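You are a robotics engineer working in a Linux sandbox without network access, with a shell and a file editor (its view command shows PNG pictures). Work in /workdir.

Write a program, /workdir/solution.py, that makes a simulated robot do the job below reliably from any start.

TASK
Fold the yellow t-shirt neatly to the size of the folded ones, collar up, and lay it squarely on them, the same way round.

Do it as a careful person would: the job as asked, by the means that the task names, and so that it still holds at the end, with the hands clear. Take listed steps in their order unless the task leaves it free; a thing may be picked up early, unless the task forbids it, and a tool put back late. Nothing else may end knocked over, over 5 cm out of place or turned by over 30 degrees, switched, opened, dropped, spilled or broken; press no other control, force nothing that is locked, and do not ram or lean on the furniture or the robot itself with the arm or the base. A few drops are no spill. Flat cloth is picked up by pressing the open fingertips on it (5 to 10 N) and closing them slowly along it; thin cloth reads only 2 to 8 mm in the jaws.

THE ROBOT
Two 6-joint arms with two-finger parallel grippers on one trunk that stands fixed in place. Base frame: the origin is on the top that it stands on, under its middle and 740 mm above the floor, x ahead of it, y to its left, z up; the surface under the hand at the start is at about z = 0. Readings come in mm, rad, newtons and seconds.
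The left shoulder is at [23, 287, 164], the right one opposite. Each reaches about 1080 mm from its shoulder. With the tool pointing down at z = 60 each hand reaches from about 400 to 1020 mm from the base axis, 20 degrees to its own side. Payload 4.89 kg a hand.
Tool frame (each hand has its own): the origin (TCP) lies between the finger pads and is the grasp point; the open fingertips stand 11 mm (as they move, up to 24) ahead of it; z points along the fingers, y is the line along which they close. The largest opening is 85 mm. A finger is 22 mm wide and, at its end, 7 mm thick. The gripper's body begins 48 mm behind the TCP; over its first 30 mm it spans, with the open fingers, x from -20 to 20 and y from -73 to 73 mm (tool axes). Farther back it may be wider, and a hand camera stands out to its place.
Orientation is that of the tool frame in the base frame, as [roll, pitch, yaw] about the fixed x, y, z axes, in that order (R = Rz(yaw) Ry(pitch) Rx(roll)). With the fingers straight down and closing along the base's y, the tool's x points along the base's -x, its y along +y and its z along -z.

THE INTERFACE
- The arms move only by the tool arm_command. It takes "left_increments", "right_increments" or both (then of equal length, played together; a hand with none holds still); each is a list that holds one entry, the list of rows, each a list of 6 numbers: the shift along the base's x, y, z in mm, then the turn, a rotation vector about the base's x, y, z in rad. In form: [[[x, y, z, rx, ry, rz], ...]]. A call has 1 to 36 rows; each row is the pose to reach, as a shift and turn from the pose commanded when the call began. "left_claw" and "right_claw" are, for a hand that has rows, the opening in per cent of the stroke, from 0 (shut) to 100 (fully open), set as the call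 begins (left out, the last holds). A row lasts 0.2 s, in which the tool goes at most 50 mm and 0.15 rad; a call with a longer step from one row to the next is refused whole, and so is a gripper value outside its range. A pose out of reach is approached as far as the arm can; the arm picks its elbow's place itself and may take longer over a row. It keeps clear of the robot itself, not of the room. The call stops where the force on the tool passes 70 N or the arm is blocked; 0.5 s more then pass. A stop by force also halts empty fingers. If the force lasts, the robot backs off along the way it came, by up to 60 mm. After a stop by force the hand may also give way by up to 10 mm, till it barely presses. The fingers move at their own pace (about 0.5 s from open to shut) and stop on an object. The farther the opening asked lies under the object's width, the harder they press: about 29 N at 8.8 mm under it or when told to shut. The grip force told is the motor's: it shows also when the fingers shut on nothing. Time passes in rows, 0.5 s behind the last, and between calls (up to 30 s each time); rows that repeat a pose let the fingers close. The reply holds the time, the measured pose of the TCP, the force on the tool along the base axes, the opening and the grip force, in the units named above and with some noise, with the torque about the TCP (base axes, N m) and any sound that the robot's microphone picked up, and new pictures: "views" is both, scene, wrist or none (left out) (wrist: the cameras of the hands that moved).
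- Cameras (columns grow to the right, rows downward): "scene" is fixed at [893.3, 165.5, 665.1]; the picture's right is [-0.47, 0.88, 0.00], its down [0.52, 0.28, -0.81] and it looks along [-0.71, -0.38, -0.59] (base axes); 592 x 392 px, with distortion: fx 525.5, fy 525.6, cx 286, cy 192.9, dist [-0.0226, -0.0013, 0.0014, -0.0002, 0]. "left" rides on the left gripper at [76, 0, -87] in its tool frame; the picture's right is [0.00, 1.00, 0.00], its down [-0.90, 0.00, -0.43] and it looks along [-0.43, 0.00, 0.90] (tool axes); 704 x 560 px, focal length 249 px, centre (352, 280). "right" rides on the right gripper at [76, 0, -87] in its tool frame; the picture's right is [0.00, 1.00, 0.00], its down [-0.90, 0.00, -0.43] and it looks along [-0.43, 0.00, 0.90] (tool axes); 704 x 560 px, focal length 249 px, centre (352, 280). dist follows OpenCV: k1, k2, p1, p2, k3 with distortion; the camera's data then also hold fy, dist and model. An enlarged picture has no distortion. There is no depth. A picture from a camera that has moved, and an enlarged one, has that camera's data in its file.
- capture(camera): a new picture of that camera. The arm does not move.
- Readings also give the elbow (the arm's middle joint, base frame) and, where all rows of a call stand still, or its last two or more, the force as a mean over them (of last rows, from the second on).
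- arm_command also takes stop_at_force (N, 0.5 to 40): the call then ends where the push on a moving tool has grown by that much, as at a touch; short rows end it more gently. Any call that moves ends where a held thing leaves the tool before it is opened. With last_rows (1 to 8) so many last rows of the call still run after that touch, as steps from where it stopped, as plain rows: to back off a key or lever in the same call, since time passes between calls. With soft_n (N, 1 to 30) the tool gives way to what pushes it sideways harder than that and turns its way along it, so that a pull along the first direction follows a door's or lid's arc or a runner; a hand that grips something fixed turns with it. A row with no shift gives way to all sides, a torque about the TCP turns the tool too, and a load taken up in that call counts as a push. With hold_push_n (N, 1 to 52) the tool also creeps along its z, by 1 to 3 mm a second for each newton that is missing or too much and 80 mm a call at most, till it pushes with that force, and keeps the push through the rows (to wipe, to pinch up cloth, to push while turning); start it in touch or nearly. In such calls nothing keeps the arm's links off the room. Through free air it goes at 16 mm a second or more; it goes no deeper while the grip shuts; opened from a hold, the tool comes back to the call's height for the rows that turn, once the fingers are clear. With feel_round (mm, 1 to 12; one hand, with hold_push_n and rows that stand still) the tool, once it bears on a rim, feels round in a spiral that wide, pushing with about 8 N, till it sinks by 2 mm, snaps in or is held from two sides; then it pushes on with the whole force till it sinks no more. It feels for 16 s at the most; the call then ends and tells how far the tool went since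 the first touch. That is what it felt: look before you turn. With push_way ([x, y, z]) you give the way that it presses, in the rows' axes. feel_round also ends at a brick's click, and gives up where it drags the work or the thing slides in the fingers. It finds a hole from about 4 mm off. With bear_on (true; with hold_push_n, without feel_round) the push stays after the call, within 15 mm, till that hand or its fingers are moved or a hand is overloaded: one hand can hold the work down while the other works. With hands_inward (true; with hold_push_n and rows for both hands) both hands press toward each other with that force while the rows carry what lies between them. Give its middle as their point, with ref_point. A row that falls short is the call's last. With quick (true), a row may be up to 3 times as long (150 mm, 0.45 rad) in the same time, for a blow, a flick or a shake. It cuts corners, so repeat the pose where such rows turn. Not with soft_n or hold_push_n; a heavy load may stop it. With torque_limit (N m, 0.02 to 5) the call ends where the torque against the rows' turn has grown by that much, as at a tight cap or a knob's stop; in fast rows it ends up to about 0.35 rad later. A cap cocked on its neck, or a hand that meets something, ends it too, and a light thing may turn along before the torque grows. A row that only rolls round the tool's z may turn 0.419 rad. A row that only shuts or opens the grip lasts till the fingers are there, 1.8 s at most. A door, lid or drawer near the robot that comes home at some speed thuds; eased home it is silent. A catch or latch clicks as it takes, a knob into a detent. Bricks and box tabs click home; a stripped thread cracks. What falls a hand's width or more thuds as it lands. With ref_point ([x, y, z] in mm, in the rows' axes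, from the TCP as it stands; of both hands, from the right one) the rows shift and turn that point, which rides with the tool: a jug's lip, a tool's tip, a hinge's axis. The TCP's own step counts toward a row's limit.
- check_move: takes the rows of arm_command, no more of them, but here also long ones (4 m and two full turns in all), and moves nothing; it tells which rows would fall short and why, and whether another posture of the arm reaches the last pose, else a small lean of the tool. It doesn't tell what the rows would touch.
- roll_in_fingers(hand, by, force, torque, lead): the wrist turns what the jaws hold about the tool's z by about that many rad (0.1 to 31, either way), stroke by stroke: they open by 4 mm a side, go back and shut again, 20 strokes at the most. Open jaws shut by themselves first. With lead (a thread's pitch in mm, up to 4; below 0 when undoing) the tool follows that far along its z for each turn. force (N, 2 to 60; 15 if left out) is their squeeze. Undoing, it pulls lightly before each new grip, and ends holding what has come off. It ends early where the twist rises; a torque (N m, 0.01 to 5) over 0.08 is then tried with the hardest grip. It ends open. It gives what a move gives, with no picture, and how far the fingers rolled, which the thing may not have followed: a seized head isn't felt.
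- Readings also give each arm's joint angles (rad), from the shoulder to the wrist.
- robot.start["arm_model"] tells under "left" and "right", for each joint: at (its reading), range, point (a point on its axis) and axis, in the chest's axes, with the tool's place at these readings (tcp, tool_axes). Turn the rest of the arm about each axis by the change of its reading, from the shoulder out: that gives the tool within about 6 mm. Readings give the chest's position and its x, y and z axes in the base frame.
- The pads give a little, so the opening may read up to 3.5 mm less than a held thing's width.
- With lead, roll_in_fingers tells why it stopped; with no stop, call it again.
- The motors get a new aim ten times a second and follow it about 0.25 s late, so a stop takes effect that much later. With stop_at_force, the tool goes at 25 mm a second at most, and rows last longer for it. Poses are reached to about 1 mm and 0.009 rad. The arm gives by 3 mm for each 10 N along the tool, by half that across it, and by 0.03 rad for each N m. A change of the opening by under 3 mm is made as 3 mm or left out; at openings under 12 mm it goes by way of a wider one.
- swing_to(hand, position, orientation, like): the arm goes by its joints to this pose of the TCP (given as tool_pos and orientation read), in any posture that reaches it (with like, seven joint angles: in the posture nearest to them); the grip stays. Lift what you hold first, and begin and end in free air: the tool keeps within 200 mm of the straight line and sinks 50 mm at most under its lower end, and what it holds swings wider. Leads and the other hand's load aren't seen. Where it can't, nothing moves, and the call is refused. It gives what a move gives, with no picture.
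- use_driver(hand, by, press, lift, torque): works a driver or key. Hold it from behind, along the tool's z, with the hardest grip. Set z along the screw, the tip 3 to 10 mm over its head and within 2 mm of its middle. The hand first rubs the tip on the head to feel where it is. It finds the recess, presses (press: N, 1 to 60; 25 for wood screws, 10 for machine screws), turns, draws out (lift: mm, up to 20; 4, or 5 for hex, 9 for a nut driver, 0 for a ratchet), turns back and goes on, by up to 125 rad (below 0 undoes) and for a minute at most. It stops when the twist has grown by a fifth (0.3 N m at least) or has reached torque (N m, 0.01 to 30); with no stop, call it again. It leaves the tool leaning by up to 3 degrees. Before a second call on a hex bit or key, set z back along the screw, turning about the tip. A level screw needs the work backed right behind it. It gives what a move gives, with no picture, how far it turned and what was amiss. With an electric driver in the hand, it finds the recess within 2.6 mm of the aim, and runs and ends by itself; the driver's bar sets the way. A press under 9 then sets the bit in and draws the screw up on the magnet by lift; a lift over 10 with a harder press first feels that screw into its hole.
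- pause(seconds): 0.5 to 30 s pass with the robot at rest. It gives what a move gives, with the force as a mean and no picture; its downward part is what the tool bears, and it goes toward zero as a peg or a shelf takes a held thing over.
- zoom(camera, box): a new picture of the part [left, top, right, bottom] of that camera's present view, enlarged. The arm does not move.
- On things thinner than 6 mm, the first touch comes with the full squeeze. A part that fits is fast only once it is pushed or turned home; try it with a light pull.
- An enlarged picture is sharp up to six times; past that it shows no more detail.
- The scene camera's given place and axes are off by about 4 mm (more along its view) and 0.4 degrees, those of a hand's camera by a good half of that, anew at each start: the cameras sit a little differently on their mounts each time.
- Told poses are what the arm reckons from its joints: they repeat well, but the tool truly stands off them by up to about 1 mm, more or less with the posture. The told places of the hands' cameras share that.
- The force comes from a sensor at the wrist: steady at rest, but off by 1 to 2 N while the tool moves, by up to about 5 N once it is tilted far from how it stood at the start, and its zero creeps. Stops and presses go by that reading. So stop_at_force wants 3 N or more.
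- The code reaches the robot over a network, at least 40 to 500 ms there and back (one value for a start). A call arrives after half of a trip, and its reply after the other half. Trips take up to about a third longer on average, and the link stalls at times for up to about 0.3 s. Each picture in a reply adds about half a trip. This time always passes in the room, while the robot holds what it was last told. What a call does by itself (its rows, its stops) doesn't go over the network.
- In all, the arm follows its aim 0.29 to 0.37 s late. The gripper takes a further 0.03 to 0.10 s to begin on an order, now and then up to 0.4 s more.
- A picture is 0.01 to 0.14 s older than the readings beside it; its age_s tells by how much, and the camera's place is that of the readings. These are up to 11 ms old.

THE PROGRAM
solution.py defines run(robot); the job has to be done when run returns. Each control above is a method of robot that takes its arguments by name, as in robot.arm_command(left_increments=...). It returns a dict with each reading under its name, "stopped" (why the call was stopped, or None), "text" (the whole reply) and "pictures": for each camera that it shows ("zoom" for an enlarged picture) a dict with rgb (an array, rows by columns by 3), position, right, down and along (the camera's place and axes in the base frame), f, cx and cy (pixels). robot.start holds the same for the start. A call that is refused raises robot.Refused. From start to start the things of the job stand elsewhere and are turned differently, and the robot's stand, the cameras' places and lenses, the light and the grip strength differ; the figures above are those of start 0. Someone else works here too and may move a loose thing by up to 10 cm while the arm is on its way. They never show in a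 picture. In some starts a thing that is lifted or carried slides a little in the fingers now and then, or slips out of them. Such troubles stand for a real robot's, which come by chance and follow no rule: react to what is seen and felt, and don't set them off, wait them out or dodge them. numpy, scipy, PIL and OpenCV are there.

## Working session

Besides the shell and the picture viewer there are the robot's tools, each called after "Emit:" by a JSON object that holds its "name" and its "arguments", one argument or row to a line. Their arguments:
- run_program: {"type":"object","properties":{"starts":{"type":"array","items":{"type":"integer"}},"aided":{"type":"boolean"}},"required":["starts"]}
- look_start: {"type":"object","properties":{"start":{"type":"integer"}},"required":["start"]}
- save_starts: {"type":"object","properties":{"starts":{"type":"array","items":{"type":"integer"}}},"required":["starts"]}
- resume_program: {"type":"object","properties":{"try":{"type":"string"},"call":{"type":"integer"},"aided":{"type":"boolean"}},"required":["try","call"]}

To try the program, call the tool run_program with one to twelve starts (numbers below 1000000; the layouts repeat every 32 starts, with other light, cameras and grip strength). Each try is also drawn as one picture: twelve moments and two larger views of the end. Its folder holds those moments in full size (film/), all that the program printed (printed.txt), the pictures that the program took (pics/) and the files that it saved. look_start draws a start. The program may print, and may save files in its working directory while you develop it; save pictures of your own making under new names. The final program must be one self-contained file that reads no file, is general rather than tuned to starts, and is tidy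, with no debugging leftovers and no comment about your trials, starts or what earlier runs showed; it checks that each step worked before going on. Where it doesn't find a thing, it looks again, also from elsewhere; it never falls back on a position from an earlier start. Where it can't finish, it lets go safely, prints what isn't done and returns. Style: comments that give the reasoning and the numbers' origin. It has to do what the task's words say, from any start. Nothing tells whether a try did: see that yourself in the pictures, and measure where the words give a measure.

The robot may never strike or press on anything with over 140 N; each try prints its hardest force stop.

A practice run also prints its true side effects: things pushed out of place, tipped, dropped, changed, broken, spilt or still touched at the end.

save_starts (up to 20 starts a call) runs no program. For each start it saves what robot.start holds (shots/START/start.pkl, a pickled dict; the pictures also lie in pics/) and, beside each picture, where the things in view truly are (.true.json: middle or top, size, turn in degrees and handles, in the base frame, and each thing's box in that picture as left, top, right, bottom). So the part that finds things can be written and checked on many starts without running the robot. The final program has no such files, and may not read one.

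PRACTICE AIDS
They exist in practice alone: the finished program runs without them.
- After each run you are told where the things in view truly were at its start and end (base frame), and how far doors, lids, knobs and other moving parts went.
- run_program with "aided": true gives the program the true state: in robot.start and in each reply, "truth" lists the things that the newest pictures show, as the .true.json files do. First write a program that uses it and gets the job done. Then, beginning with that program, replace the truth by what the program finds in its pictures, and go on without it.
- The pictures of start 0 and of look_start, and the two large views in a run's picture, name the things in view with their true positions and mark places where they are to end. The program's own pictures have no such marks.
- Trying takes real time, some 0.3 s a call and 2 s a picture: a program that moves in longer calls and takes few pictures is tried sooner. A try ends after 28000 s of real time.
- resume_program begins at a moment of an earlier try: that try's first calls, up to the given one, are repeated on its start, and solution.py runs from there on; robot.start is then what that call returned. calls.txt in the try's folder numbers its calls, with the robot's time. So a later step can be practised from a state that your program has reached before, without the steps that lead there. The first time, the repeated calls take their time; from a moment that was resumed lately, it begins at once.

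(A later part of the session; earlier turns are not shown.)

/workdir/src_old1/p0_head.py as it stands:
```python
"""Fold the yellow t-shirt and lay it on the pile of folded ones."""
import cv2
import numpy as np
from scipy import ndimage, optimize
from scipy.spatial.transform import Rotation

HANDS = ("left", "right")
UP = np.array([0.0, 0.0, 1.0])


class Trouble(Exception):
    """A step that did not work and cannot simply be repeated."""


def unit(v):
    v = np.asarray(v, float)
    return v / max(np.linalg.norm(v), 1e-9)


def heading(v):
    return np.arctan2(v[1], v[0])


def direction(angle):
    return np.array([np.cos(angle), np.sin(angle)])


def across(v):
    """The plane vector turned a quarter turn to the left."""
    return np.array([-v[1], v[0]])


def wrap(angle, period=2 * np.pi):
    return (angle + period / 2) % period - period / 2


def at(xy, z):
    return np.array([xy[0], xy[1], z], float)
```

```bash
cd /workdir && wc -l src/*.py dev/*.py && cat src/p0_head.py src/p1_arm.py
```

```text
    46 src/p0_head.py
   415 src/p1_arm.py
   241 src/p2_see.py
   128 src/p3_room.py
   450 src/p4_job.py
     9 dev/build.py
     5 dev/dbg.py
    50 dev/dev2.py
    25 dev/devlib.py
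    13 dev/e2.py
    27 dev/e3.py
    38 dev/e4.py
   118 dev/e5.py
    17 dev/e6.py
    21 dev/e7.py
    83 dev/fake.py
    29 dev/fake0.py
    21 dev/fake5.py
    43 dev/feas.py
    24 dev/feas2.py
    60 dev/feas3.py
     7 dev/guard.py
    39 dev/kin.py
    26 dev/layouts.py
    55 dev/lib0.py
     7 dev/m1.py
    20 dev/mont.py
     8 dev/ov2.py
    16 dev/overview.py
    13 dev/scenes.py
    18 dev/t_collar.py
    11 dev/t_fit.py
    13 dev/t_flat.py
    10 dev/t_heap.py
    20 dev/t_heap2.py
    14 dev/t_pile.py
    24 dev/t_probe.py
    13 dev/t_probe2.py
    16 dev/t_rim.py
     7 dev/t_room.py
    30 dev/t_stereo.py
    16 dev/t_stereo2.py
     4 dev/tune.py
    32 dev/util.py
  2282 total
"""Fold the yellow t-shirt and lay it on the pile of folded ones."""
import itertools

import cv2
import numpy as np
from scipy import ndimage
from scipy.spatial.transform import Rotation, Slerp

HANDS = ("left", "right")
UP = np.array([0.0, 0.0, 1.0])


class Trouble(Exception):
    """A step did not work; the shirt has to be put down and looked at afresh."""


def other_than(hand):
    return HANDS[1 - HANDS.index(hand)]


def unit(v):
    v = np.asarray(v, float)
    return v / max(np.linalg.norm(v), 1e-9)


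def heading(v):
    return np.arctan2(v[1], v[0])


def direction(angle):
    return np.array([np.cos(angle), np.sin(angle)])


def across(v):
    """The plane vector turned a quarter turn to the left."""
    return np.array([-v[1], v[0]])


def wrap(angle, period=2 * np.pi):
    return (angle + period / 2) % period - period / 2


def at(xy, z):
    return np.array([xy[0], xy[1], z], float)


# ---------------------------------------------------------------- the arms

# Shut fingertips stand 24 mm ahead of the TCP. Every place in this program is that of the
# fingertips, so that the tool can lean without moving the cloth that it holds.
TIP = 24.0
FINGERS_DOWN = np.diag([-1.0, 1.0, -1.0])
# Link lengths and sideways offsets in mm, read off arm_model.
UPPER_ARM, FOREARM, WRIST_LINK, TOOL_LINK = 425.0, 392.0, 100.0, 242.0
SHOULDER_OFFSET, ELBOW_OFFSET, WRIST_OFFSET = 138.0, 7.0, 134.0
# The robot's own mast as balls (x, y, z, radius): foot, bracket, and the pole that leans back.
MAST = np.array([[0, 0, 20, 55], [58, 0, 105, 35], [0, 0, 105, 42], [-60, 0, 105, 42]]
                + [[-0.215 * (z - 110), 0, z, 34] for z in range(150, 800, 45)], float)
CLEARANCE = 12.0  # kept between a link and anything else, on top of the rounded-up radii
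LEAST_GAP = 5.0  # what will do in a tight spot
# The robot itself stops short of its own shoulder and of the other arm by so much more.
OWN_MARGIN, OTHER_MARGIN = 32.0, 12.0
LEANS = np.array([[0.0, 0.0]] + [np.radians(size) * direction(turn)
                                 for size in (8, 16, 24, 32, 40, 50, 62)
                                 for turn in np.arange(12) * np.pi / 6])


def tool_axes(yaw, leans):
    """Tool frames for fingers down, turned by yaw and then leant by level rotation vectors."""
    leans = np.atleast_2d(leans)
    lean = Rotation.from_rotvec(np.c_[leans, np.zeros(len(leans))])
    return (lean * Rotation.from_rotvec(yaw * UP)).as_matrix() @ FINGERS_DOWN


class Arm:
    """The links of one arm as a chain of balls, for any number of tool poses at once."""

    # Link, the places of its balls along it, and their radius (housings rounded up).
    LINKS = (("base", (0, 0.5), 70), ("shoulder", (0, 0.5, 1), 63),
             ("upper", (0.15, 0.3, 0.45, 0.6, 0.75, 0.9), 52), ("elbow", (0, 0.5, 1), 62),
             ("fore", (0.15, 0.3, 0.45, 0.6, 0.75, 0.9), 46), ("wrist1", (0, 0.5, 1), 46),
             ("wrist2", (0, 0.5), 46), ("tool", (0, 0.33, 0.67, 1), 44),
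             ("camera", (1,), 28), ("jaws", (0, 1), 30), ("fingers", (0, 1), 20))
    NAMES = np.array([name for name, places, _ in LINKS for _ in places])
    RADII = np.array([radius for _, places, radius in LINKS for _ in places], float)
    ROOT = np.isin(NAMES, ("base", "shoulder", "upper"))
    HAND = np.isin(NAMES, ("tool", "camera", "jaws", "fingers"))

    def __init__(self, hand, start):
        self.mirror = 1.0 if hand == "right" else -1.0
        self.base = np.array(start["arm_model"][hand]["point"][0]) + start["chest position"]

    def balls(self, tip, axes, yaw=None):
        """Ball centres for each pose, and how far (mm) the pose is inside the arm's range.
        The yaw, where it is given, tells which way round the last joint got there."""
        z = axes[:, :, 2]
        tcp = tip - TIP * z
        wrist3 = tcp - TOOL_LINK * z
        out = wrist3 - self.base
        radius = np.hypot(out[:, 0], out[:, 1])
        swing = np.arctan2(out[:, 1], out[:, 0]) - self.mirror * np.arcsin(
            WRIST_OFFSET / np.maximum(radius, WRIST_OFFSET))
        ahead = np.stack([np.cos(swing), np.sin(swing), 0 * swing], 1)
        inward = self.mirror * np.cross(UP, ahead)
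        link = self.mirror * np.cross(z, inward)
        link /= np.maximum(np.linalg.norm(link, axis=1, keepdims=True), 1e-6)
        wrist2 = wrist3 - WRIST_LINK * link
        wrist1 = wrist2 - (WRIST_OFFSET - ELBOW_OFFSET) * inward
        far, high = ((wrist1 - self.base) * ahead).sum(1), wrist1[:, 2] - self.base[2]
        span = np.maximum(np.hypot(far, high), 1.0)
        rise = np.arctan2(high, far) + np.arccos(np.clip(
            (UPPER_ARM ** 2 + span ** 2 - FOREARM ** 2) / (2 * UPPER_ARM * span), -1, 1))
        elbow = self.base + UPPER_ARM * (np.cos(rise)[:, None] * ahead + np.sin(rise)[:, None] * UP)
        base = np.broadcast_to(self.base, tcp.shape)
        jaw, finger = 42 * axes[:, :, 1], 14 * axes[:, :, 1]
        ends = {"base": (base - 130 * UP, base), "shoulder": (base, base + 150 * inward),
                "upper": (base + SHOULDER_OFFSET * inward, elbow + SHOULDER_OFFSET * inward),
                "elbow": (elbow + 150 * inward, elbow), "fore": (elbow, wrist1),
                "wrist1": (wrist1 - 15 * inward, wrist2), "wrist2": (wrist2 - 15 * link, wrist3),
                "tool": (wrist3 - 15 * z, tcp - 100 * z),
                "camera": (tcp, tcp + 76 * axes[:, :, 0] - 92 * z),
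                "jaws": (tcp - 55 * z - jaw, tcp - 55 * z + jaw),
                "fingers": (tcp - finger, tcp + finger)}
        centres = np.stack([ends[name][0] + place * (ends[name][1] - ends[name][0])
                            for name, places, _ in self.LINKS for place in places], 1)
        # The last joint turns 175 degrees either way from where the camera faces the wrist.
        twist = np.arctan2((axes[:, :, 1] * link).sum(1), -(axes[:, :, 0] * link).sum(1))
        if yaw is not None:
            twist = swing - yaw + wrap(twist - swing + yaw)
        room = np.min([UPPER_ARM + FOREARM - span, span - 130, radius - WRIST_OFFSET - 25,
                       300 * (np.radians(170) - np.abs(twist))], 0)
        return centres, room

    def clearance(self, tip, axes, yaw, walls, others):
        """Least gap (mm) of each pose to the walls, the table, the mast, itself and the other arm."""
        centres, room = self.balls(tip, axes, yaw)
        moving = centres[:, self.NAMES != "base"]
        radii = self.RADII[self.NAMES != "base", None]
        gaps = [room, (moving[:, :, :2] - radii - walls[0]).min((1, 2)),
                (walls[1] - radii - moving[:, :, :2]).min((1, 2))]
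        raised = ~np.isin(self.NAMES, ("base", "fingers"))
        gaps.append((centres[:, raised, 2] - self.RADII[raised]).min(1))
        gaps.append(ball_gap(centres, self.RADII, MAST[None, :, :3], MAST[:, 3]))
        if others is not None:
            gaps.append(ball_gap(centres, self.RADII, others, self.RADII) - OTHER_MARGIN)
        for outer, inner, keep in ((self.HAND | (self.NAMES == "wrist2"), self.ROOT, OWN_MARGIN),
                                   (self.HAND, self.NAMES == "fore", 0)):
            gaps.append(ball_gap(centres[:, outer], self.RADII[outer],
                                 centres[:, inner], self.RADII[inner]) - keep)
        return np.min(gaps, 0)


def ball_gap(a, radii_a, b, radii_b):
    """Least gap between two sets of balls, for each pose."""
    squares = (a * a).sum(2)[:, :, None] + (b * b).sum(2)[:, None] - 2 * a @ b.transpose(0, 2, 1)
    return (np.sqrt(np.maximum(squares, 0)) - radii_a[:, None] - radii_b).min((1, 2))


class Pose:
    """Where the fingertips are to be. Unless a lean is given, the planner picks the one nearest to
    the wish that clears the room; "level" keeps both fingertips at one height, as a pinch needs."""

    def __init__(self, tip, yaw, lean=None, wish=(0.0, 0.0)):
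        self.tip, self.yaw, self.lean = np.asarray(tip, float), float(yaw), lean
        self.wish = np.asarray(wish, float)

    def leans(self):
        if self.lean is None:
            return np.r_[[self.wish], LEANS]
        if isinstance(self.lean, str):
            return np.radians(np.arange(-40, 41, 4))[:, None] * across(direction(self.yaw))
        return np.atleast_2d(self.lean)

    def leaning(self, lean):
        """The pose with its lean settled. The corner of a leaning fingertip stands lower."""
        lift = 9 * np.sin(np.linalg.norm(lean)) if isinstance(self.lean, str) else 0
        return Pose(self.tip + lift * UP, self.yaw, lean, self.wish)

    def axes(self):
        return tool_axes(self.yaw, self.lean)[0]


def parked(hand):
    """Ahead of the hand's own shoulder, high enough to be out of the other hand's way."""
    return Pose((450, 340 if hand == "left" else -340, 330), 0)


def between(a, b, k, together):
    """The poses a share k of the way from a to b. Hands that carry something together swing
    round each other as they turn."""
    tips = {hand: a[hand].tip + k * (b[hand].tip - a[hand].tip) for hand in a}
    if together:
        turn = (b["left"].yaw - a["left"].yaw) * UP
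        first, last = (ends["left"].tip - ends["right"].tip for ends in (a, b))
        half = (Rotation.from_rotvec(k * turn).apply((1 - k) * first)
                + Rotation.from_rotvec((k - 1) * turn).apply(k * last)) / 2
        middle = (tips["left"] + tips["right"]) / 2
        tips = {"left": middle + half, "right": middle - half}
    return {hand: Pose(tips[hand], a[hand].yaw + k * (b[hand].yaw - a[hand].yaw),
                       wish=a[hand].wish + k * (b[hand].wish - a[hand].wish)) for hand in a}


def resampled(way, counts):
    """Tips, tool frames and yaws along a way, with each leg cut into so many even steps."""
    marks = np.concatenate([[0]] + [i + np.arange(1, n + 1) / n for i, n in enumerate(counts)])
    values = np.array([np.r_[pose.tip, pose.yaw] for pose in way])
    values = np.stack([np.interp(marks, range(len(way)), column) for column in values.T], 1)
    turns = Slerp(range(len(way)), Rotation.from_matrix([pose.axes() for pose in way]))
    return values[:, :3], turns(marks).as_matrix(), values[:, 3]


def crossed(ways):
    """Whether the left hand ever gets more than 25 degrees round to the right of the right one."""
    return len(ways) == 2 and any(unit(a.tip - b.tip)[1] < -0.42
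                                  for a, b in zip(ways["left"], ways["right"]))


class Plan:
    """Ways with their leans chosen and points put between, and the least gap (mm) along them."""

    def __init__(self, ways, given, gap):
        self.ways, self.given, self.gap = ways, given, gap
        strain = max(np.linalg.norm(p.lean - p.wish) for way in ways.values() for p in way[1:])
        self.cost = strain + 0.1 * max(CLEARANCE + 4 - gap, 0)

    def part(self, first, last=None):
        """The stretch that leads to the given points number `first` to `last`, counted from 0."""
        begin, end = self.given[first], self.given[-1 if last is None else last + 1]
        return {hand: way[begin + 1:end + 1] for hand, way in self.ways.items()}


class Planner:
    """Chooses the tool's lean along a way so that no link meets a wall or the other arm."""

    def __init__(self, start, walls):
        self.arms = {hand: Arm(hand, start) for hand in HANDS}
        self.walls, self.known = walls, {}

    def balls(self, hand, pose):
        return self.arms[hand].balls(pose.tip[None], pose.axes()[None])[0]

    def gaps(self, hand, pose, others=None):
        leans = pose.leans()
        tips = np.tile(pose.tip, (len(leans), 1))
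        return self.arms[hand].clearance(tips, tool_axes(pose.yaw, leans), pose.yaw, self.walls, others)

    def _lean_along(self, hand, poses, others):
        """Dynamic programming over the way: little lean, changing slowly, always clear."""
        total, last, back, gaps = None, None, [], []
        for pose, balls in zip(poses, others):
            leans = pose.leans()
            gaps.append(self.gaps(hand, pose, balls))
            cost = np.linalg.norm(leans - pose.wish, axis=1)
            cost += 0.3 * np.maximum(CLEARANCE + 6 - gaps[-1], 0)
            if total is None:
                total = cost
            else:
                step = total + 8 * (((leans - pose.wish)[:, None] - last) ** 2).sum(2)
                back.append(step.argmin(1))
                total = cost + step.min(1)
            last = leans - pose.wish
        picks = [int(total.argmin())]
        for table in reversed(back):
            picks.insert(0, int(table[picks[0]]))
        chosen = [p.leaning(p.leans()[i]) for p, i in zip(poses, picks)]
        return chosen, [g[i] for g, i in zip(gaps, picks)]

    def _postures(self, hand, pose):
        """The easiest postures for a pose rounded to 16 mm and 15 degrees: costs and balls."""
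        cell, turn = np.round(pose.tip / 16), round(pose.yaw / (np.pi / 12)) % 12
        key = (hand, *cell, turn, pose.lean is None)
            leans = Pose(pose.tip, turn * np.pi / 12, pose.lean).leans()
            axes = np.concatenate([tool_axes(t * np.pi / 12, leans) for t in (turn, turn + 12)])
            tips = np.tile(16 * cell, (len(axes), 1))
            gaps = self.arms[hand].clearance(tips, axes, None, self.walls, None)
            costs = np.tile(np.linalg.norm(leans, axis=1), 2) + 0.05 * np.maximum(20 - gaps, 0)
            best = np.argsort(costs)[:24]
            self.known[key] = costs[best], self.arms[hand].balls(tips[best], axes[best])[0]

    def awkwardness(self, options, limit):
        """A quick guess at the cost of the best of these two-handed ways, about the lean in rad
        that it needs, for sifting many places. Anything past the limit counts as the limit."""
        for ways in options:
            worst = 0.0
            for left, right in zip(ways["left"][::-1], ways["right"][::-1]):
                costs, balls = self._postures("right", right)
                least = limit
                for cost, own in zip(*self._postures("left", left)):
                    if max(cost, costs[0], worst) >= least:
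                        break
                    gaps = ball_gap(balls, Arm.RADII, own[None], Arm.RADII) - OTHER_MARGIN
                    least = min(least, (np.maximum(cost, costs) + 0.05 * np.maximum(20 - gaps, 0)).min())
                worst = max(worst, least)
                if worst >= limit:
                    break
            limit = worst
        return limit

    def plan(self, ways, together=()):
        """ways: for each hand a list of poses, all of one length, or one pose for a hand at rest.
        together: the numbers of the points to which both hands carry something."""
        moving = [hand for hand in ways if len(ways[hand]) > 1]
        dense, given = {hand: [ways[hand][0]] for hand in moving}, [0]
        for i in range(len(ways[moving[0]]) - 1):
            a, b = ({hand: ways[hand][i + step] for hand in moving} for step in (0, 1))
            # Steps short enough not to jump an obstacle, or the gap in the last joint's range.
            count = int(np.ceil(max(max(np.linalg.norm(b[h].tip - a[h].tip) / 95,
                                        abs(b[h].yaw - a[h].yaw) / 0.36, 1) for h in moving)))
            for poses in [between(a, b, k / count, i in together) for k in range(1, count)] + [b]:
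                for hand in moving:
                    dense[hand].append(poses[hand])
            given.append(given[-1] + count)
        resting = {hand: self.balls(hand, ways[hand][0]) for hand in ways if hand not in moving}
        plan = self._settle(dense, given, resting, moving)
        if len(moving) > 1 and plan.gap < CLEARANCE:
            plan = min(plan, self._settle(dense, given, resting, moving[::-1]), key=lambda p: p.cost)
        return plan

    def _settle(self, dense, given, resting, order):
        """With two hands on the move, each gives way to the other in turn."""
        balls = {hand: [resting.get(hand)] * (given[-1] + 1) for hand in HANDS}
        chosen, gaps = dict.fromkeys(dense), {}
        for turn, hand in enumerate(order * len(order)):
            chosen[hand], gaps[hand] = self._lean_along(hand, dense[hand], balls[other_than(hand)])
            balls[hand] = [self.balls(hand, pose) for pose in chosen[hand]]
            if turn == 1 and min(min(g) for g in gaps.values()) >= CLEARANCE + 6:
                break
        # The verdict takes in the poses halfway between, where a quick change of lean may cut a corner.
        tracks = {hand: resampled(way, [2] * given[-1]) for hand, way in chosen.items()}
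        balls = {**resting, **{hand: self.arms[hand].balls(*track)[0] for hand, track in tracks.items()}}
        gaps = np.min([self.arms[hand].clearance(*track, self.walls, balls[other_than(hand)])
                       for hand, track in tracks.items()], 0)
        # A way may begin in a tight spot, as long as it gets no tighter and soon leaves it.
        gaps[1:5] += max(CLEARANCE - gaps[0], 0)
        return Plan(chosen, given, gaps[1:].min())


class Hands:
    """Moves the arms along planned ways and keeps the newest readings."""

    def __init__(self, robot, walls):
        self.robot, self.reply = robot, robot.start
        self.planner = Planner(robot.start, walls)

    def pose(self, hand):
        axes = Rotation.from_euler("xyz", self.reply[hand + "_orientation"]).as_matrix()
        z = axes[:, 2]
        pivot = np.cross(-UP, z)
        lean = unit(pivot) * np.arctan2(np.linalg.norm(pivot), -z[2])
        y = Rotation.from_rotvec(-lean).apply(axes[:, 1])
        # The first and the last joint tell how many whole turns belong to the yaw.
        joints = self.reply[hand + "_joint angles"]
        rough = self.planner.arms[hand].mirror * (joints[0] - joints[-1])
        yaw = rough + wrap(heading(y) - np.pi / 2 - rough)
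        return Pose(self.reply[hand + "_tool_pos"] + TIP * z, yaw, lean[:2], lean[:2])

    def holds(self, hand):
        """Shut on nothing the jaws read 0.0 mm, on cloth 0.8 to 9 mm."""
        return 0.3 < self.reply[hand + "_opening"] < 16

    def plan(self, ways, together=()):
        return self.planner.plan({h: [self.pose(h)] + list(ways.get(h, [])) for h in HANDS}, together)

    def best_plan(self, options, together=()):
        """The easiest of these ways, with each gripper either way round; None if none is clear."""
        tries = []
        for ways in options:
            turned = {hand: self._either_way(hand, way) for hand, way in ways.items()}
            for picks in itertools.product(*turned.values()):
                tries.append((sum(guess for guess, _ in picks), dict(zip(ways, (w for _, w in picks)))))
        best = None
        for _, ways in sorted(tries, key=lambda entry: entry[0])[:6]:
            plan = self.plan(ways, together)
            if plan.gap >= LEAST_GAP and (best is None or plan.cost < best.cost):
                best = plan
            if best and best.cost < 0.45:
                break
        return best

    def _either_way(self, hand, way):
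        """The way with the gripper turned by each half turn that its last joint allows."""
        middle, found = (-0.5 if hand == "left" else 0.5), []
        for turn in np.pi * np.arange(-3, 4):
            twist = max(abs(p.yaw + turn - middle) for p in way)
            if twist < 3.3:
                poses = [Pose(p.tip, p.yaw + turn, p.lean, p.wish) for p in way]
                gap = min(self.planner.gaps(hand, p).max() for p in poses)
                if gap >= LEAST_GAP:
                    found.append((twist + 0.1 * max(20 - gap, 0), poses))
        return found

    def command(self, rows, opening=None, **options):
        for hand in rows:
            options[hand + "_increments"] = [np.asarray(rows[hand]).tolist()]
            if opening is not None:
                options[hand + "_claw"] = min(opening / 0.85, 100.0)
        self.reply = self.robot.arm_command(**options)
        return self.reply["stopped"]

    def move(self, ways, step=48.0, opening=None, **options):
        """Follow the ways at `step` mm a row. Returns why the robot stopped short, or None."""
        plan = self.plan(ways)
        if plan.gap < 0:
            plan = self.plan({hand: [Pose(p.tip, p.yaw, None, p.wish) for p in way]
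                              for hand, way in ways.items()})
        if plan.gap < 0:
            raise Trouble("the arms have no room for a move")
        counts = 1
        for way in plan.ways.values():
            shifts = np.linalg.norm(np.diff([pose.tip for pose in way], axis=0), axis=1)
            frames = Rotation.from_matrix([pose.axes() for pose in way])
            turns = (frames[1:] * frames[:-1].inv()).magnitude()
            counts = np.max(np.broadcast_arrays(counts, shifts / step, turns / 0.14,
                                                (shifts + TIP * turns) / 49), 0)
        tracks = {hand: resampled(way, np.ceil(counts).astype(int)) for hand, way in plan.ways.items()}
        for first in range(0, int(np.ceil(counts).sum()), 36):
            rows, ends = {}, {}
            for hand, track in tracks.items():
                tips, axes, _ = (values[first:first + 37] for values in track)
                tcps = tips - TIP * axes[:, :, 2]
                rows[hand] = np.c_[tcps[1:] - tcps[0], Rotation.from_matrix(axes[1:] @ axes[0].T).as_rotvec()]
                ends[hand] = tips[-1]
            stopped = self.command(rows, opening, **options)
            if stopped or any(np.linalg.norm(self.pose(hand).tip - tip) > 20 for hand, tip in ends.items()):
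                return stopped or "an arm fell short"
        return None

    def travel(self, goals):
        """Take both empty hands up from the table and to poses: at once if there is room, or else
        one after the other by way of their own sides."""
        now = {hand: self.pose(hand) for hand in HANDS}
        if all(np.linalg.norm(now[hand].tip - goals[hand].tip) < 5 for hand in HANDS):
            return
        routes = []
        for rise in (110, 50):
            ups = {hand: Pose(at(p.tip, max(p.tip[2], min(p.tip[2] + rise, 200))), p.yaw)
                   for hand, p in now.items()}
            outs = {hand: Pose((max(p.tip[0], 340), *p.tip[1:]), p.yaw) for hand, p in ups.items()}
            routes.append({hand: [ups[hand], goals[hand]] for hand in HANDS})
            routes.append({hand: [ups[hand], outs[hand], goals[hand]] for hand in HANDS})
            for first, second in (HANDS, HANDS[::-1]):
                leave = {hand: [outs[hand], Pose(parked(hand).tip, now[hand].yaw)] for hand in HANDS}
                routes.append({first: [ups[first], *leave[first], *[parked(first)] * 2, goals[first]],
                               second: [ups[second]] * 3 + leave[second] + [goals[second]]})
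        best = None
        for ways in routes:
            plan = self.plan(ways)
            if best is None or (plan.gap < LEAST_GAP, plan.cost) < (best.gap < LEAST_GAP, best.cost):
                best = plan
            if best.gap >= CLEARANCE and best.cost < 1:
                break
        stopped = self.move(best.part(0), opening=40)
        if stopped:
            raise Trouble(f"a move went wrong: {stopped}")

    def stay(self, hands, rows=1, opening=None, **options):
        return self.command({hand: np.zeros((rows, 6)) for hand in hands}, opening, **options)
```

```bash
cd /workdir && cat src/p4_job.py
```

```text
# ---------------------------------------------------------------- handling the cloth

AWKWARD = 1.15  # the most that Planner.awkwardness may be for a move to be worth planning
TURNS = np.radians(np.arange(0, 360, 15))
SHOULDER = 165.0  # held here, just past the seams, both sleeves and the collar lie down flat
HEAPED = 80000.0  # a shirt that covers fewer mm2 than this, of 133 000, shows no usable outline
LENGTH = 425.0  # from the neck points to the hem, once the shirt has hung from its shoulders


def lean_to(way, degrees):
    """The lean that tips the gripper's body toward a way, so that the fingers trail."""
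    return np.radians(degrees) * across(unit(way))


class Grip:
    """A place to pinch, the heading along which the fingers close, and the cloth's top there."""

    def __init__(self, xy, closing, top=6.0, floor=0.0):
        self.xy, self.yaw, self.top, self.floor = np.asarray(xy), closing - np.pi / 2, top, floor

    def approach(self):
        return [Pose(at(self.xy, self.floor + self.top + 70), self.yaw),
                Pose(at(self.xy, self.floor + self.top + 10), self.yaw, "level"),
                Pose(at(self.xy, self.floor + 3), self.yaw, "level")]


class Station:
    """A place for two hands that hold cloth between them: at v in a frame, either side of its axis."""

    def __init__(self, frame, v, z, span, wish=(0.0, 0.0)):
        self.frame, self.v, self.z, self.span, self.wish = frame, v, z, span, wish

    def bearing(self, side):
        """The heading from the right hand to the left one, if that is on this side of the frame."""
        return wrap(heading(side * self.frame.side) - np.pi / 2)

    def poses(self, side, yaws):
        """yaws: those of the hands when the line between them runs along y."""
        return {hand: Pose(at(self.frame.place((sign * self.span / 2, self.v)), self.z),
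                           yaws[hand] + self.bearing(side), wish=self.wish)
                for hand, sign in zip(HANDS, (side, -side))}


def frame_of(grips):
    """The frame midway between two grips, the first of which is on its positive side."""
    return Frame((grips[0].xy + grips[1].xy) / 2, heading(grips[0].xy - grips[1].xy) - np.pi / 2)


def carrying(grips, stations, first=0):
    """The ways that take two grips through stations, for each way of sharing them between the hands."""
    for side in (1, -1):
        held = dict(zip(HANDS, grips[::side]))
        bearing = Station(frame_of(grips), 0, 0, 0).bearing(side)
        yaws = {hand: grip.yaw - bearing for hand, grip in held.items()}
        poses = [station.poses(side, yaws) for station in stations]
        ways = {hand: held[hand].approach()[first:] + [pair[hand] for pair in poses] for hand in HANDS}
        if not crossed(ways):
            yield ways


def sharing(tracks):
    """Each way of giving one or two tracks to the hands."""
    options = (dict(zip(hands, tracks)) for hands in itertools.permutations(HANDS, len(tracks)))
    return [ways for ways in options if not crossed(ways)]


def folding(grip, target, height, lean):
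    """The track that turns a flap over. Its arch is lower than a half circle, so that the flap
    stays slack and does not lift the cloth under it."""
    way = target - grip.xy
    return grip.approach() + [
        Pose(at(grip.xy + way * (1 - np.cos(turn)) / 2,
                3 + (height - 3) * turn / np.pi + 0.38 * np.linalg.norm(way) * np.sin(turn)),
             grip.yaw, wish=lean_to(way, lean * turn / np.pi))
        for turn in np.radians([30, 60, 90, 120, 150, 180])]


def laying(frame, v, span, hang, drag):
    """Stations that lay a hanging cloth out with its held edge at v. Going down at 45 degrees pays
    it out as fast as it lands; the drag at the end pulls out what wrinkles are left."""
    return [Station(frame, v + hang + drag + 20, hang + 35, span),
            Station(frame, v + hang / 2 + drag, hang / 2 + 20, span),
            Station(frame, v + drag, 22, span), Station(frame, v, 10, span)]


class Job:
    def __init__(self, robot):
        self.room = Room(robot.start)
        self.hands = Hands(robot, self.room.walls)
        self.planner = self.hands.planner
        self.eyes = Eyes(self.hands, self.room)
        self.spot = None  # where the shirt is thought to be
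        self.goals = []  # (awkwardness, frame) of the places where it can be folded

    def find_pile(self):
        """Its widest outline is halfway up the top shirt."""
        pile = self.room.pile
        self.room.pile = Pile(self.eyes.look(pile and pile.centre, teal, PILE_TOP - 10))

    def find_shirt(self, height=4):
        shape = self.eyes.look(self.spot, yellow, height)
        self.spot = (shape.outline.min(0) + shape.outline.max(0)) / 2
        return shape

    # ---- single moves

    def follow(self, ways, **options):
        """A move that has to run to its end, with the cloth still in every hand that had it."""
        holding = [hand for hand in ways if self.hands.holds(hand)]
        stopped = self.hands.move(ways, **options)
        if stopped or not all(map(self.hands.holds, holding)):
            raise Trouble(f"a move went wrong: {stopped or 'the cloth slipped out'}")

    def pinch(self, plan, opening, thick=False):
        """Press the open fingertips on the cloth and shut them. Returns whether all hands hold it."""
        hands = list(plan.ways)
        self.follow(plan.part(0, 1), opening=opening)
        self.hands.move(plan.part(2, 2), step=6, **({"stop_at_force": 5} if thick else {}))
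        if thick:
            self.hands.stay(hands, 3, hold_push_n=8)
        self.hands.stay(hands, opening=0, hold_push_n=7)
        if all(map(self.hands.holds, hands)):
            return True
        self.hands.stay(hands, opening=opening)
        return False

    def let_go(self, hands, opening=26, sweep=None):
        """Open, and brush the ridge that the pinch made over in the direction of sweep."""
        self.hands.stay(hands, opening=opening)
        if sweep is not None:
            poses = {hand: self.hands.pose(hand) for hand in hands}
            ways = {hand: [Pose(p.tip + at(30 * unit(sweep), 6), p.yaw, wish=p.lean)]
                    for hand, p in poses.items()}
            if self.hands.plan(ways).gap >= LEAST_GAP:
                self.hands.move(ways, step=15)

    def stretch(self, span):
        """Draw the hands apart until the cloth is taut, at most to span. Returns their distance."""
        left, right = (self.hands.pose(hand) for hand in HANDS)
        middle, half = (left.tip + right.tip) / 2, span / 2 * unit(left.tip - right.tip)
        self.hands.move({"left": [Pose(middle + half, left.yaw, wish=left.lean)],
                         "right": [Pose(middle - half, right.yaw, wish=right.lean)]},
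                        step=6, stop_at_force=3)
        return np.linalg.norm(self.hands.pose("left").tip - self.hands.pose("right").tip)

    def put_down(self):
        """After a mishap: trail whatever is still held down onto free table and let it go."""
        holding = [hand for hand in HANDS if self.hands.holds(hand)]
        try:
            if holding:
                poses = {hand: self.hands.pose(hand) for hand in holding}
                self.spot = self.goals[0][1].place((0, 200))
                shift = self.spot - np.mean([pose.tip[:2] for pose in poses.values()], 0)
                for hand in set(HANDS) - set(holding):
                    self.hands.move({hand: [parked(hand)]}, opening=40)
                self.hands.move({hand: [Pose(at(p.tip[:2] + shift / 2, max(p.tip[2], 150)), p.yaw),
                                        Pose(at(p.tip[:2] + shift, 60), p.yaw)]
                                 for hand, p in poses.items()})
        except Trouble:
            pass
        self.hands.stay(HANDS, opening=40)

    # ---- spreading the shirt out

    def fold_awkwardness(self, frame, limit=AWKWARD):
        """How hard the folds would be for the arms, with the shirt lying face down in this frame."""
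        worst = self.planner.awkwardness(self.finish_options(frame), limit)
        for side in (1, -1):
            if worst < limit:
                tracks = [self.side_track(frame, side, uv)[2::6]
                          for uv in ((side * 229, 127), (side * 140, LENGTH - 18))]
                worst = max(worst, self.planner.awkwardness(sharing(tracks), limit))
        return worst

    def choose_goals(self):
        """Places for the folds, turned no more from the pile than two hands can turn the shirt."""
        facing = self.room.pile.frame.angle + np.pi
        angles = [angle for angle in TURNS if abs(wrap(angle - facing)) < np.radians(110)]
        outline = PATTERN * (1, LENGTH / 405)
        for overlap in (0, 25):
            goals = [(self.fold_awkwardness(frame), frame)
                     for frame in self.room.places(outline, angles, overlap)]
            self.goals = sorted(((cost + 0.5 * max(abs(wrap(frame.angle - facing)) - 0.9, 0), frame)
                                 for cost, frame in goals if cost < AWKWARD), key=lambda goal: goal[0])
            if self.goals:
                return
        raise Trouble("there is no room to fold the shirt")

    def lay_out(self, grips, choices, v, span, hang, drag):
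        """Lift the shirt by two grips, stretch it and lay it out in the cheapest frame within reach.
        choices: (cost, frame) pairs. Returns False if none is within reach."""
        start, width = frame_of(grips), np.linalg.norm(grips[0].xy - grips[1].xy)
        ranked, least = [], np.inf
        for cost, frame in sorted(choices, key=lambda choice: choice[0]):
            stations = laying(frame, v, span, hang, drag)
            sheet = frame.place([(u, stations[0].v) for u in range(-150, 151, 30)])
            cost += 0.01 * max(30 - self.room.from_posts(sheet).min(), 0)
            limit = min(AWKWARD, least + 0.4 - cost)
            if limit > 0:
                awkward = self.planner.awkwardness(carrying(grips, stations[::3], first=2), limit)
                if awkward < limit:
                    ranked.append((cost + awkward, cost, frame))
                    least = min(least, cost + awkward)
        best = (np.inf, None, None)
        for guess, cost, frame in sorted(ranked, key=lambda choice: choice[0])[:10]:
            if guess + 0.15 < best[0]:
                stations = laying(frame, v, span, hang, drag)
                stations[:0] = [Station(start, 0, max(grip.floor for grip in grips) + 130, width),
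                                Station(frame, stations[0].v, stations[0].z, width)]
                plan = self.hands.best_plan(carrying(grips, stations), together=[4])
                if plan and cost + plan.cost < best[0]:
                    best = cost + plan.cost, plan, frame
        _, plan, frame = best
        if plan:
            note("lay", cost=plan.cost, angle=np.degrees(frame.angle), at=frame.origin)
        if plan and self.pinch(plan, 30, thick=any(grip.floor for grip in grips)):
            self.follow(plan.part(3, 4))
            slack = span - (self.stretch(span + 8) - 8)
            ways = plan.part(6)
            for left, right in zip(ways["left"], ways["right"]):
                inward = slack / 2 * unit(right.tip - left.tip)
                left.tip, right.tip = left.tip + inward, right.tip - inward
            self.follow(ways, step=40)
            self.let_go(HANDS)
            self.spot = frame.place((0, v + hang / 2))
        return plan is not None

    def lay_by_ends(self, shape):
        """Tips that lie far apart and low are mostly corners of the shirt rather than folds, and
        hanging from them it falls open. It is laid out along the table, away from the pile."""
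        tips = shape.tips()
        heights = self.eyes.heights(shape) if shape.area < HEAPED else np.zeros(len(shape.points))
        high = [heights[np.linalg.norm(shape.points - tip, axis=1) < 65].mean() for tip in tips]
        pairs = sorted(itertools.combinations(range(len(tips)), 2), key=lambda pair: (
            6 * (high[pair[0]] + high[pair[1]]) - np.linalg.norm(tips[pair[0]] - tips[pair[1]])))
        note("tips", tips=tips, high=np.array(high), pair=pairs[0])
        towards_pile = np.pi / 2 * np.sign(self.room.pile.centre[1])
        outline = np.array([[-205, 0], [205, 0], [205, 80], [110, 320], [-110, 320], [-205, 80]])
        choices = [(0.6 * abs(wrap(frame.angle - towards_pile)), frame)
                   for frame in self.room.places(outline, TURNS, overlap=10)]
        for pair in pairs[:4]:
            ends, grips = tips[list(pair)], []
            for end in ends:
                xy = end + 15 * unit(shape.centre - end)
                floor = PILE_TOP * (self.room.pile.distance(xy) < 5)
                grips.append(Grip(xy, heading(ends[0] - ends[1]), 30, floor))
            # The bulk of the shirt is to trail, so that the side that was up stays up.
            if frame_of(grips).local(shape.centre)[1] < 0:
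                grips.reverse()
            span = max(420, np.linalg.norm(ends[0] - ends[1]) + 10)
            if self.lay_out(grips, choices, 0, span, 345, 10):
                return
        raise Trouble("the shirt lies out of the arms' reach")

    def lay_by_shoulders(self, shape, frame):
        """Hanging from its shoulders the shirt straightens out. It goes to a place for folding, or
        else is turned toward one as far as the arms can. Returns False if they cannot do either."""
        grips, v = [], np.interp(SHOULDER, *HALF_PATTERN[:7].T)
        for side in (1, -1):
            spot, inward = shape.nearest(frame.place((side * SHOULDER, v)))
            grips.append(Grip(spot + 13 * inward, heading(across(inward))))
        move = v + 12, 2 * SHOULDER + 10, LENGTH - v - 25, 30
        if self.lay_out(grips, self.goals, *move):
            return True
        wanted = self.goals[0][1].angle
        angles = [a for a in TURNS if abs(wrap(a - wanted)) < abs(wrap(frame.angle - wanted))]
        outline = np.clip(PATTERN, (-180, 0), (180, 330))
        return self.lay_out(grips, [(abs(wrap(place.angle - wanted)), place)
                                    for place in self.room.places(outline, angles, overlap=10)], *move)

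    def spread(self):
        """Work on the shirt until it lies flat and face down. Returns its silhouette and frame."""
        for _ in range(TUNE["spreads"]):
            shape = self.find_shirt()
            frame, misfit = on_neck(shape, fit_shirt(shape).frame)
            note("spread", area=shape.area, misfit=misfit, print=shape.print_area, at=frame.origin, angle=np.degrees(frame.angle))
            if shape.area > HEAPED and shape.print_area < 100:
                if misfit < 2.8 and lies_flat(shape, frame):
                    if self.fold_awkwardness(on_axis(shape, frame), AWKWARD + 0.2) < AWKWARD + 0.2:
                        return shape, frame
                if misfit < TUNE["misfit"] and self.lay_by_shoulders(shape, frame):
                    continue
            self.lay_by_ends(shape)
        raise Trouble("the shirt does not come to lie flat")

    # ---- folding

    def side_track(self, frame, side, uv, height=15):
        """The pinch gathers cloth and the bend uses some, which brings the fold 7 mm farther in."""
        mirror = side * (self.room.pile.width + 14) - uv[0]
        return folding(Grip(frame.place(uv), frame.angle + np.pi / 2, 8),
                       frame.place((mirror, uv[1])), height, TUNE["side_lean"])

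    def fold_sides(self, shape, frame):
        """Fold each side over onto the back, by its sleeve and its hem corner, until nothing of
        it sticks out. Returns the silhouette and frame of the strip."""
        frame, half = on_axis(shape, frame), self.room.pile.width / 2
        for side, height in ((1, 15), (-1, 22)):
            for attempt in range(4):
                local, spots = frame.local(shape.outline) * (side, 1), []
                upper, lower = local[local[:, 1] < 250], local[local[:, 1] >= 250]
                if upper[:, 0].max() > half + 24:
                    spots.append(upper[upper[:, 0] > upper[:, 0].max() - 2].mean(0) + (-17, 3))
                if lower[:, 0].max() > half + 24:
                    out = lower[lower[:, 0] > half + 18]
                    v = out[(out @ (1, 1)).argmax(), 1] - 18
                    spots.append(((side * shape.ends(frame, v=v)).max() - 12, v))
                note("side", side=side, spots=np.array(spots))
                if not spots:
                    break
                tracks = [self.side_track(frame, side, (side * u, v), height) for u, v in spots]
                plan = (self.hands.best_plan(sharing(tracks)) if len(tracks) == 1 or np.linalg.norm(
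                    tracks[0][0].tip - tracks[1][0].tip) > 120 else None) or self.hands.best_plan(sharing(tracks[:1]))
                if attempt == 3 or not plan:
                    raise Trouble("a side cannot be folded in")
                if self.pinch(plan, 26):
                    self.follow(plan.part(3), step=32)
                    self.let_go(list(plan.ways), sweep=-side * frame.side)
                shape = self.find_shirt(8)
                moved, misfit = on_neck(shape, frame)
                note("neck", misfit=misfit, shift=frame.local(moved.origin))
                if misfit < 2.8:
                    hem = frame.place((0, LENGTH))
                    frame = Frame(moved.origin, heading(hem - moved.origin))
        return shape, frame

    # ---- onto the pile

    def shoulder_grips(self, frame, shape=None):
        half = self.room.pile.width / 2 - 17
        return [Grip(frame.place((u, 12 + (shape.ends(frame, u=u)[0] if shape else 16))), frame.angle, 25)
                for u in (half, -half)]

    def s_stations(self, frame, grips, length):
        pile, span = self.room.pile, np.linalg.norm(grips[0].xy - grips[1].xy)
        back = Frame(pile.frame.origin, pile.frame.angle + np.pi)
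        v = frame.local(frame_of(grips).origin)[1]
        hang, hem = length - v - 16, 2 * pile.length + 18 - length
        turn = pile.length + TUNE["over"]
        top = PILE_TOP + hang - (turn - hem)
        wish = lean_to(back.down, 30)
        return [Station(frame_of(grips), 30, 150, span), Station(frame_of(grips), 60, hang + 40, span),
                Station(back, 25 - hem, PILE_TOP + hang + 40, span), Station(back, -hem, PILE_TOP + hang, span),
                Station(back, -turn, top, span),
                Station(back, -(turn + v) / 2 + 20, (top + PILE_TOP + 24) / 2 + 25, span, wish / 2),
                Station(back, -v - TUNE["short"], PILE_TOP + 24, span, wish)]

    def t_stations(self, grips, flip):
        pile, span = self.room.pile, np.linalg.norm(grips[0].xy - grips[1].xy)
        start = frame_of(grips)
        back = Frame(pile.frame.origin, pile.frame.angle + np.pi)
        hang, end = pile.length - 12, pile.length - TUNE["t_inset"]
        wish = lean_to(pile.frame.down, 30)
        return [Station(start, -50 * flip, 130, span), Station(start, -60 * flip, hang + 85, span),
                Station(back, 0, PILE_TOP + hang + 35, span), Station(back, -20, PILE_TOP + hang, span),
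                Station(back, 20 - end, PILE_TOP + 35, span, wish), Station(back, -end, PILE_TOP + 16, span, wish)]

    def finish_options(self, frame):
        over_pile = Station(Frame(self.room.pile.centre, self.room.pile.frame.angle + np.pi), 0, 260, 150)
        return [{hand: way[:1] for hand, way in ways.items()}
                for ways in carrying(self.shoulder_grips(frame), [over_pile], first=2)]

    def finish(self, shape, frame):
        pile = self.room.pile
        length = np.mean([shape.ends(frame, u=u)[1] for u in (-50, 0, 50)])
        note("strip", length=length, widths=np.array([shape.ends(frame, v=v) for v in (60, 150, 250, 380)]))
        mode = TUNE["finish"]
        if mode == "S":
            self.find_pile()
            grips = self.shoulder_grips(frame, shape)
            plan = self.hands.best_plan(carrying(grips, self.s_stations(frame, grips, length)), together=[5])
            if not plan or not self.pinch(plan, 32, thick=True):
                raise Trouble("the strip cannot be taken")
            self.follow(plan.part(3, 5), step=40, views="scene")
            self.follow(plan.part(6, 7), step=30, views="scene")
            self.follow(plan.part(8), step=30, views="scene")
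            self.let_go(HANDS, sweep=-self.room.pile.frame.down)
        else:
            if mode == "X":
                us = shape.ends(frame, v=length - 25)[::-1] + (-18, 18)
                spots = [(u, shape.ends(frame, u=u)[1] - 11) for u in us]
                fold = pile.length + 10
            else:
                spots = [frame.local(grip.xy) for grip in self.shoulder_grips(frame, shape)]
                fold = pile.length + 18
            tracks = [folding(Grip(frame.place((u, v)), frame.angle, 25), frame.place((u, 2 * fold - v)), 24, 35) for u, v in spots]
            plan = self.hands.best_plan(sharing(tracks))
            if not plan and mode == "X":
                v = shape.ends(frame, u=0)[1] - 11
                plan = self.hands.best_plan(sharing([folding(Grip(frame.place((0, v)), frame.angle, 25), frame.place((0, 2 * fold - v)), 24, 35)]))
            if not plan or not self.pinch(plan, 32, thick=True):
                raise Trouble("the strip cannot be taken")
            self.follow(plan.part(3), step=32)
            sign = 1 if mode == "X" else -1
            self.let_go(list(plan.ways), sweep=-sign * frame.down)
            self.find_pile()
            self.spot = frame.place((0, fold - sign * 110))
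            shape = self.find_shirt(15)
            v = shape.ends(frame, u=0)[(sign + 1) // 2]
            middle = shape.ends(frame, v=v - sign * 30).mean()
            note("package", v=shape.ends(frame, u=0), u=shape.ends(frame, v=v - sign * 30))
            opening, inset, closing, u = TUNE["t_grip"]
            grips = [Grip(frame.place((middle + s * u, shape.ends(frame, u=middle + s * u)[(sign + 1) // 2] - sign * inset)),
                          frame.angle + s * sign * np.radians(closing), 45) for s in (1, -1)]
            plan = self.hands.best_plan(carrying(grips, self.t_stations(grips, sign)), together=[5])
            if not plan or not self.pinch(plan, opening, thick=True):
                raise Trouble("the package cannot be taken")
            self.follow(plan.part(3, 5), step=40, views="scene")
            self.follow(plan.part(6), step=30, views="scene")
            self.let_go(HANDS, opening, sweep=self.room.pile.frame.down if TUNE["t_sweep"] else None)
        self.spot = self.room.pile.centre

    def neat(self):
        pile = self.room.pile
        shape = self.find_shirt(PILE_TOP + 14)
        local = pile.frame.local(shape.outline)
        off = np.r_[local.min(0) - (-pile.width / 2, 0), local.max(0) - (pile.width / 2, pile.length)]
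        note("result", off=off, fill=shape.area / np.prod(np.ptp(local, axis=0)), print=shape.print_area)
        return np.abs(off).max() < 20


def on_axis(shape, frame):
    """The frame turned so that it runs from the neck to the middle of the hem."""
    hem = np.mean([shape.ends(frame, v=v) for v in (320, 340, 360)])
    return Frame(frame.origin, frame.angle + np.arctan2(hem, 340))


def lies_flat(shape, frame):
    """Flat, the shirt covers 133 000 mm2, with both sleeves out and both hem corners in place."""
    if shape.area < 122000 or shape.ends(frame, u=0)[1] < 380:
        return False
    frame = on_axis(shape, frame)
    spots = [(side * u, v) for side in (1, -1) for u, v in ((185, 125), (120, 385))]
    return sample(shape.depth, frame.place(spots)).min() > 0


def run(robot):
    job = Job(robot)
    job.find_pile()
    note("room", table=job.room.table, pile=job.room.pile.centre, angle=np.degrees(job.room.pile.frame.angle), size=np.array([job.room.pile.width, job.room.pile.length]))
    job.choose_goals()
    note("goals", n=len(job.goals), best=np.array([[c * 100, np.degrees(f.angle), *f.place((0, 207))] for c, f in job.goals[:3]]))
    try:
        job.finish(*job.fold_sides(*job.spread()))
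        job.neat()
    except Trouble as why:
        print("not done:", why)
        note("trouble", why=why)
        job.put_down()
        job.find_shirt()
```

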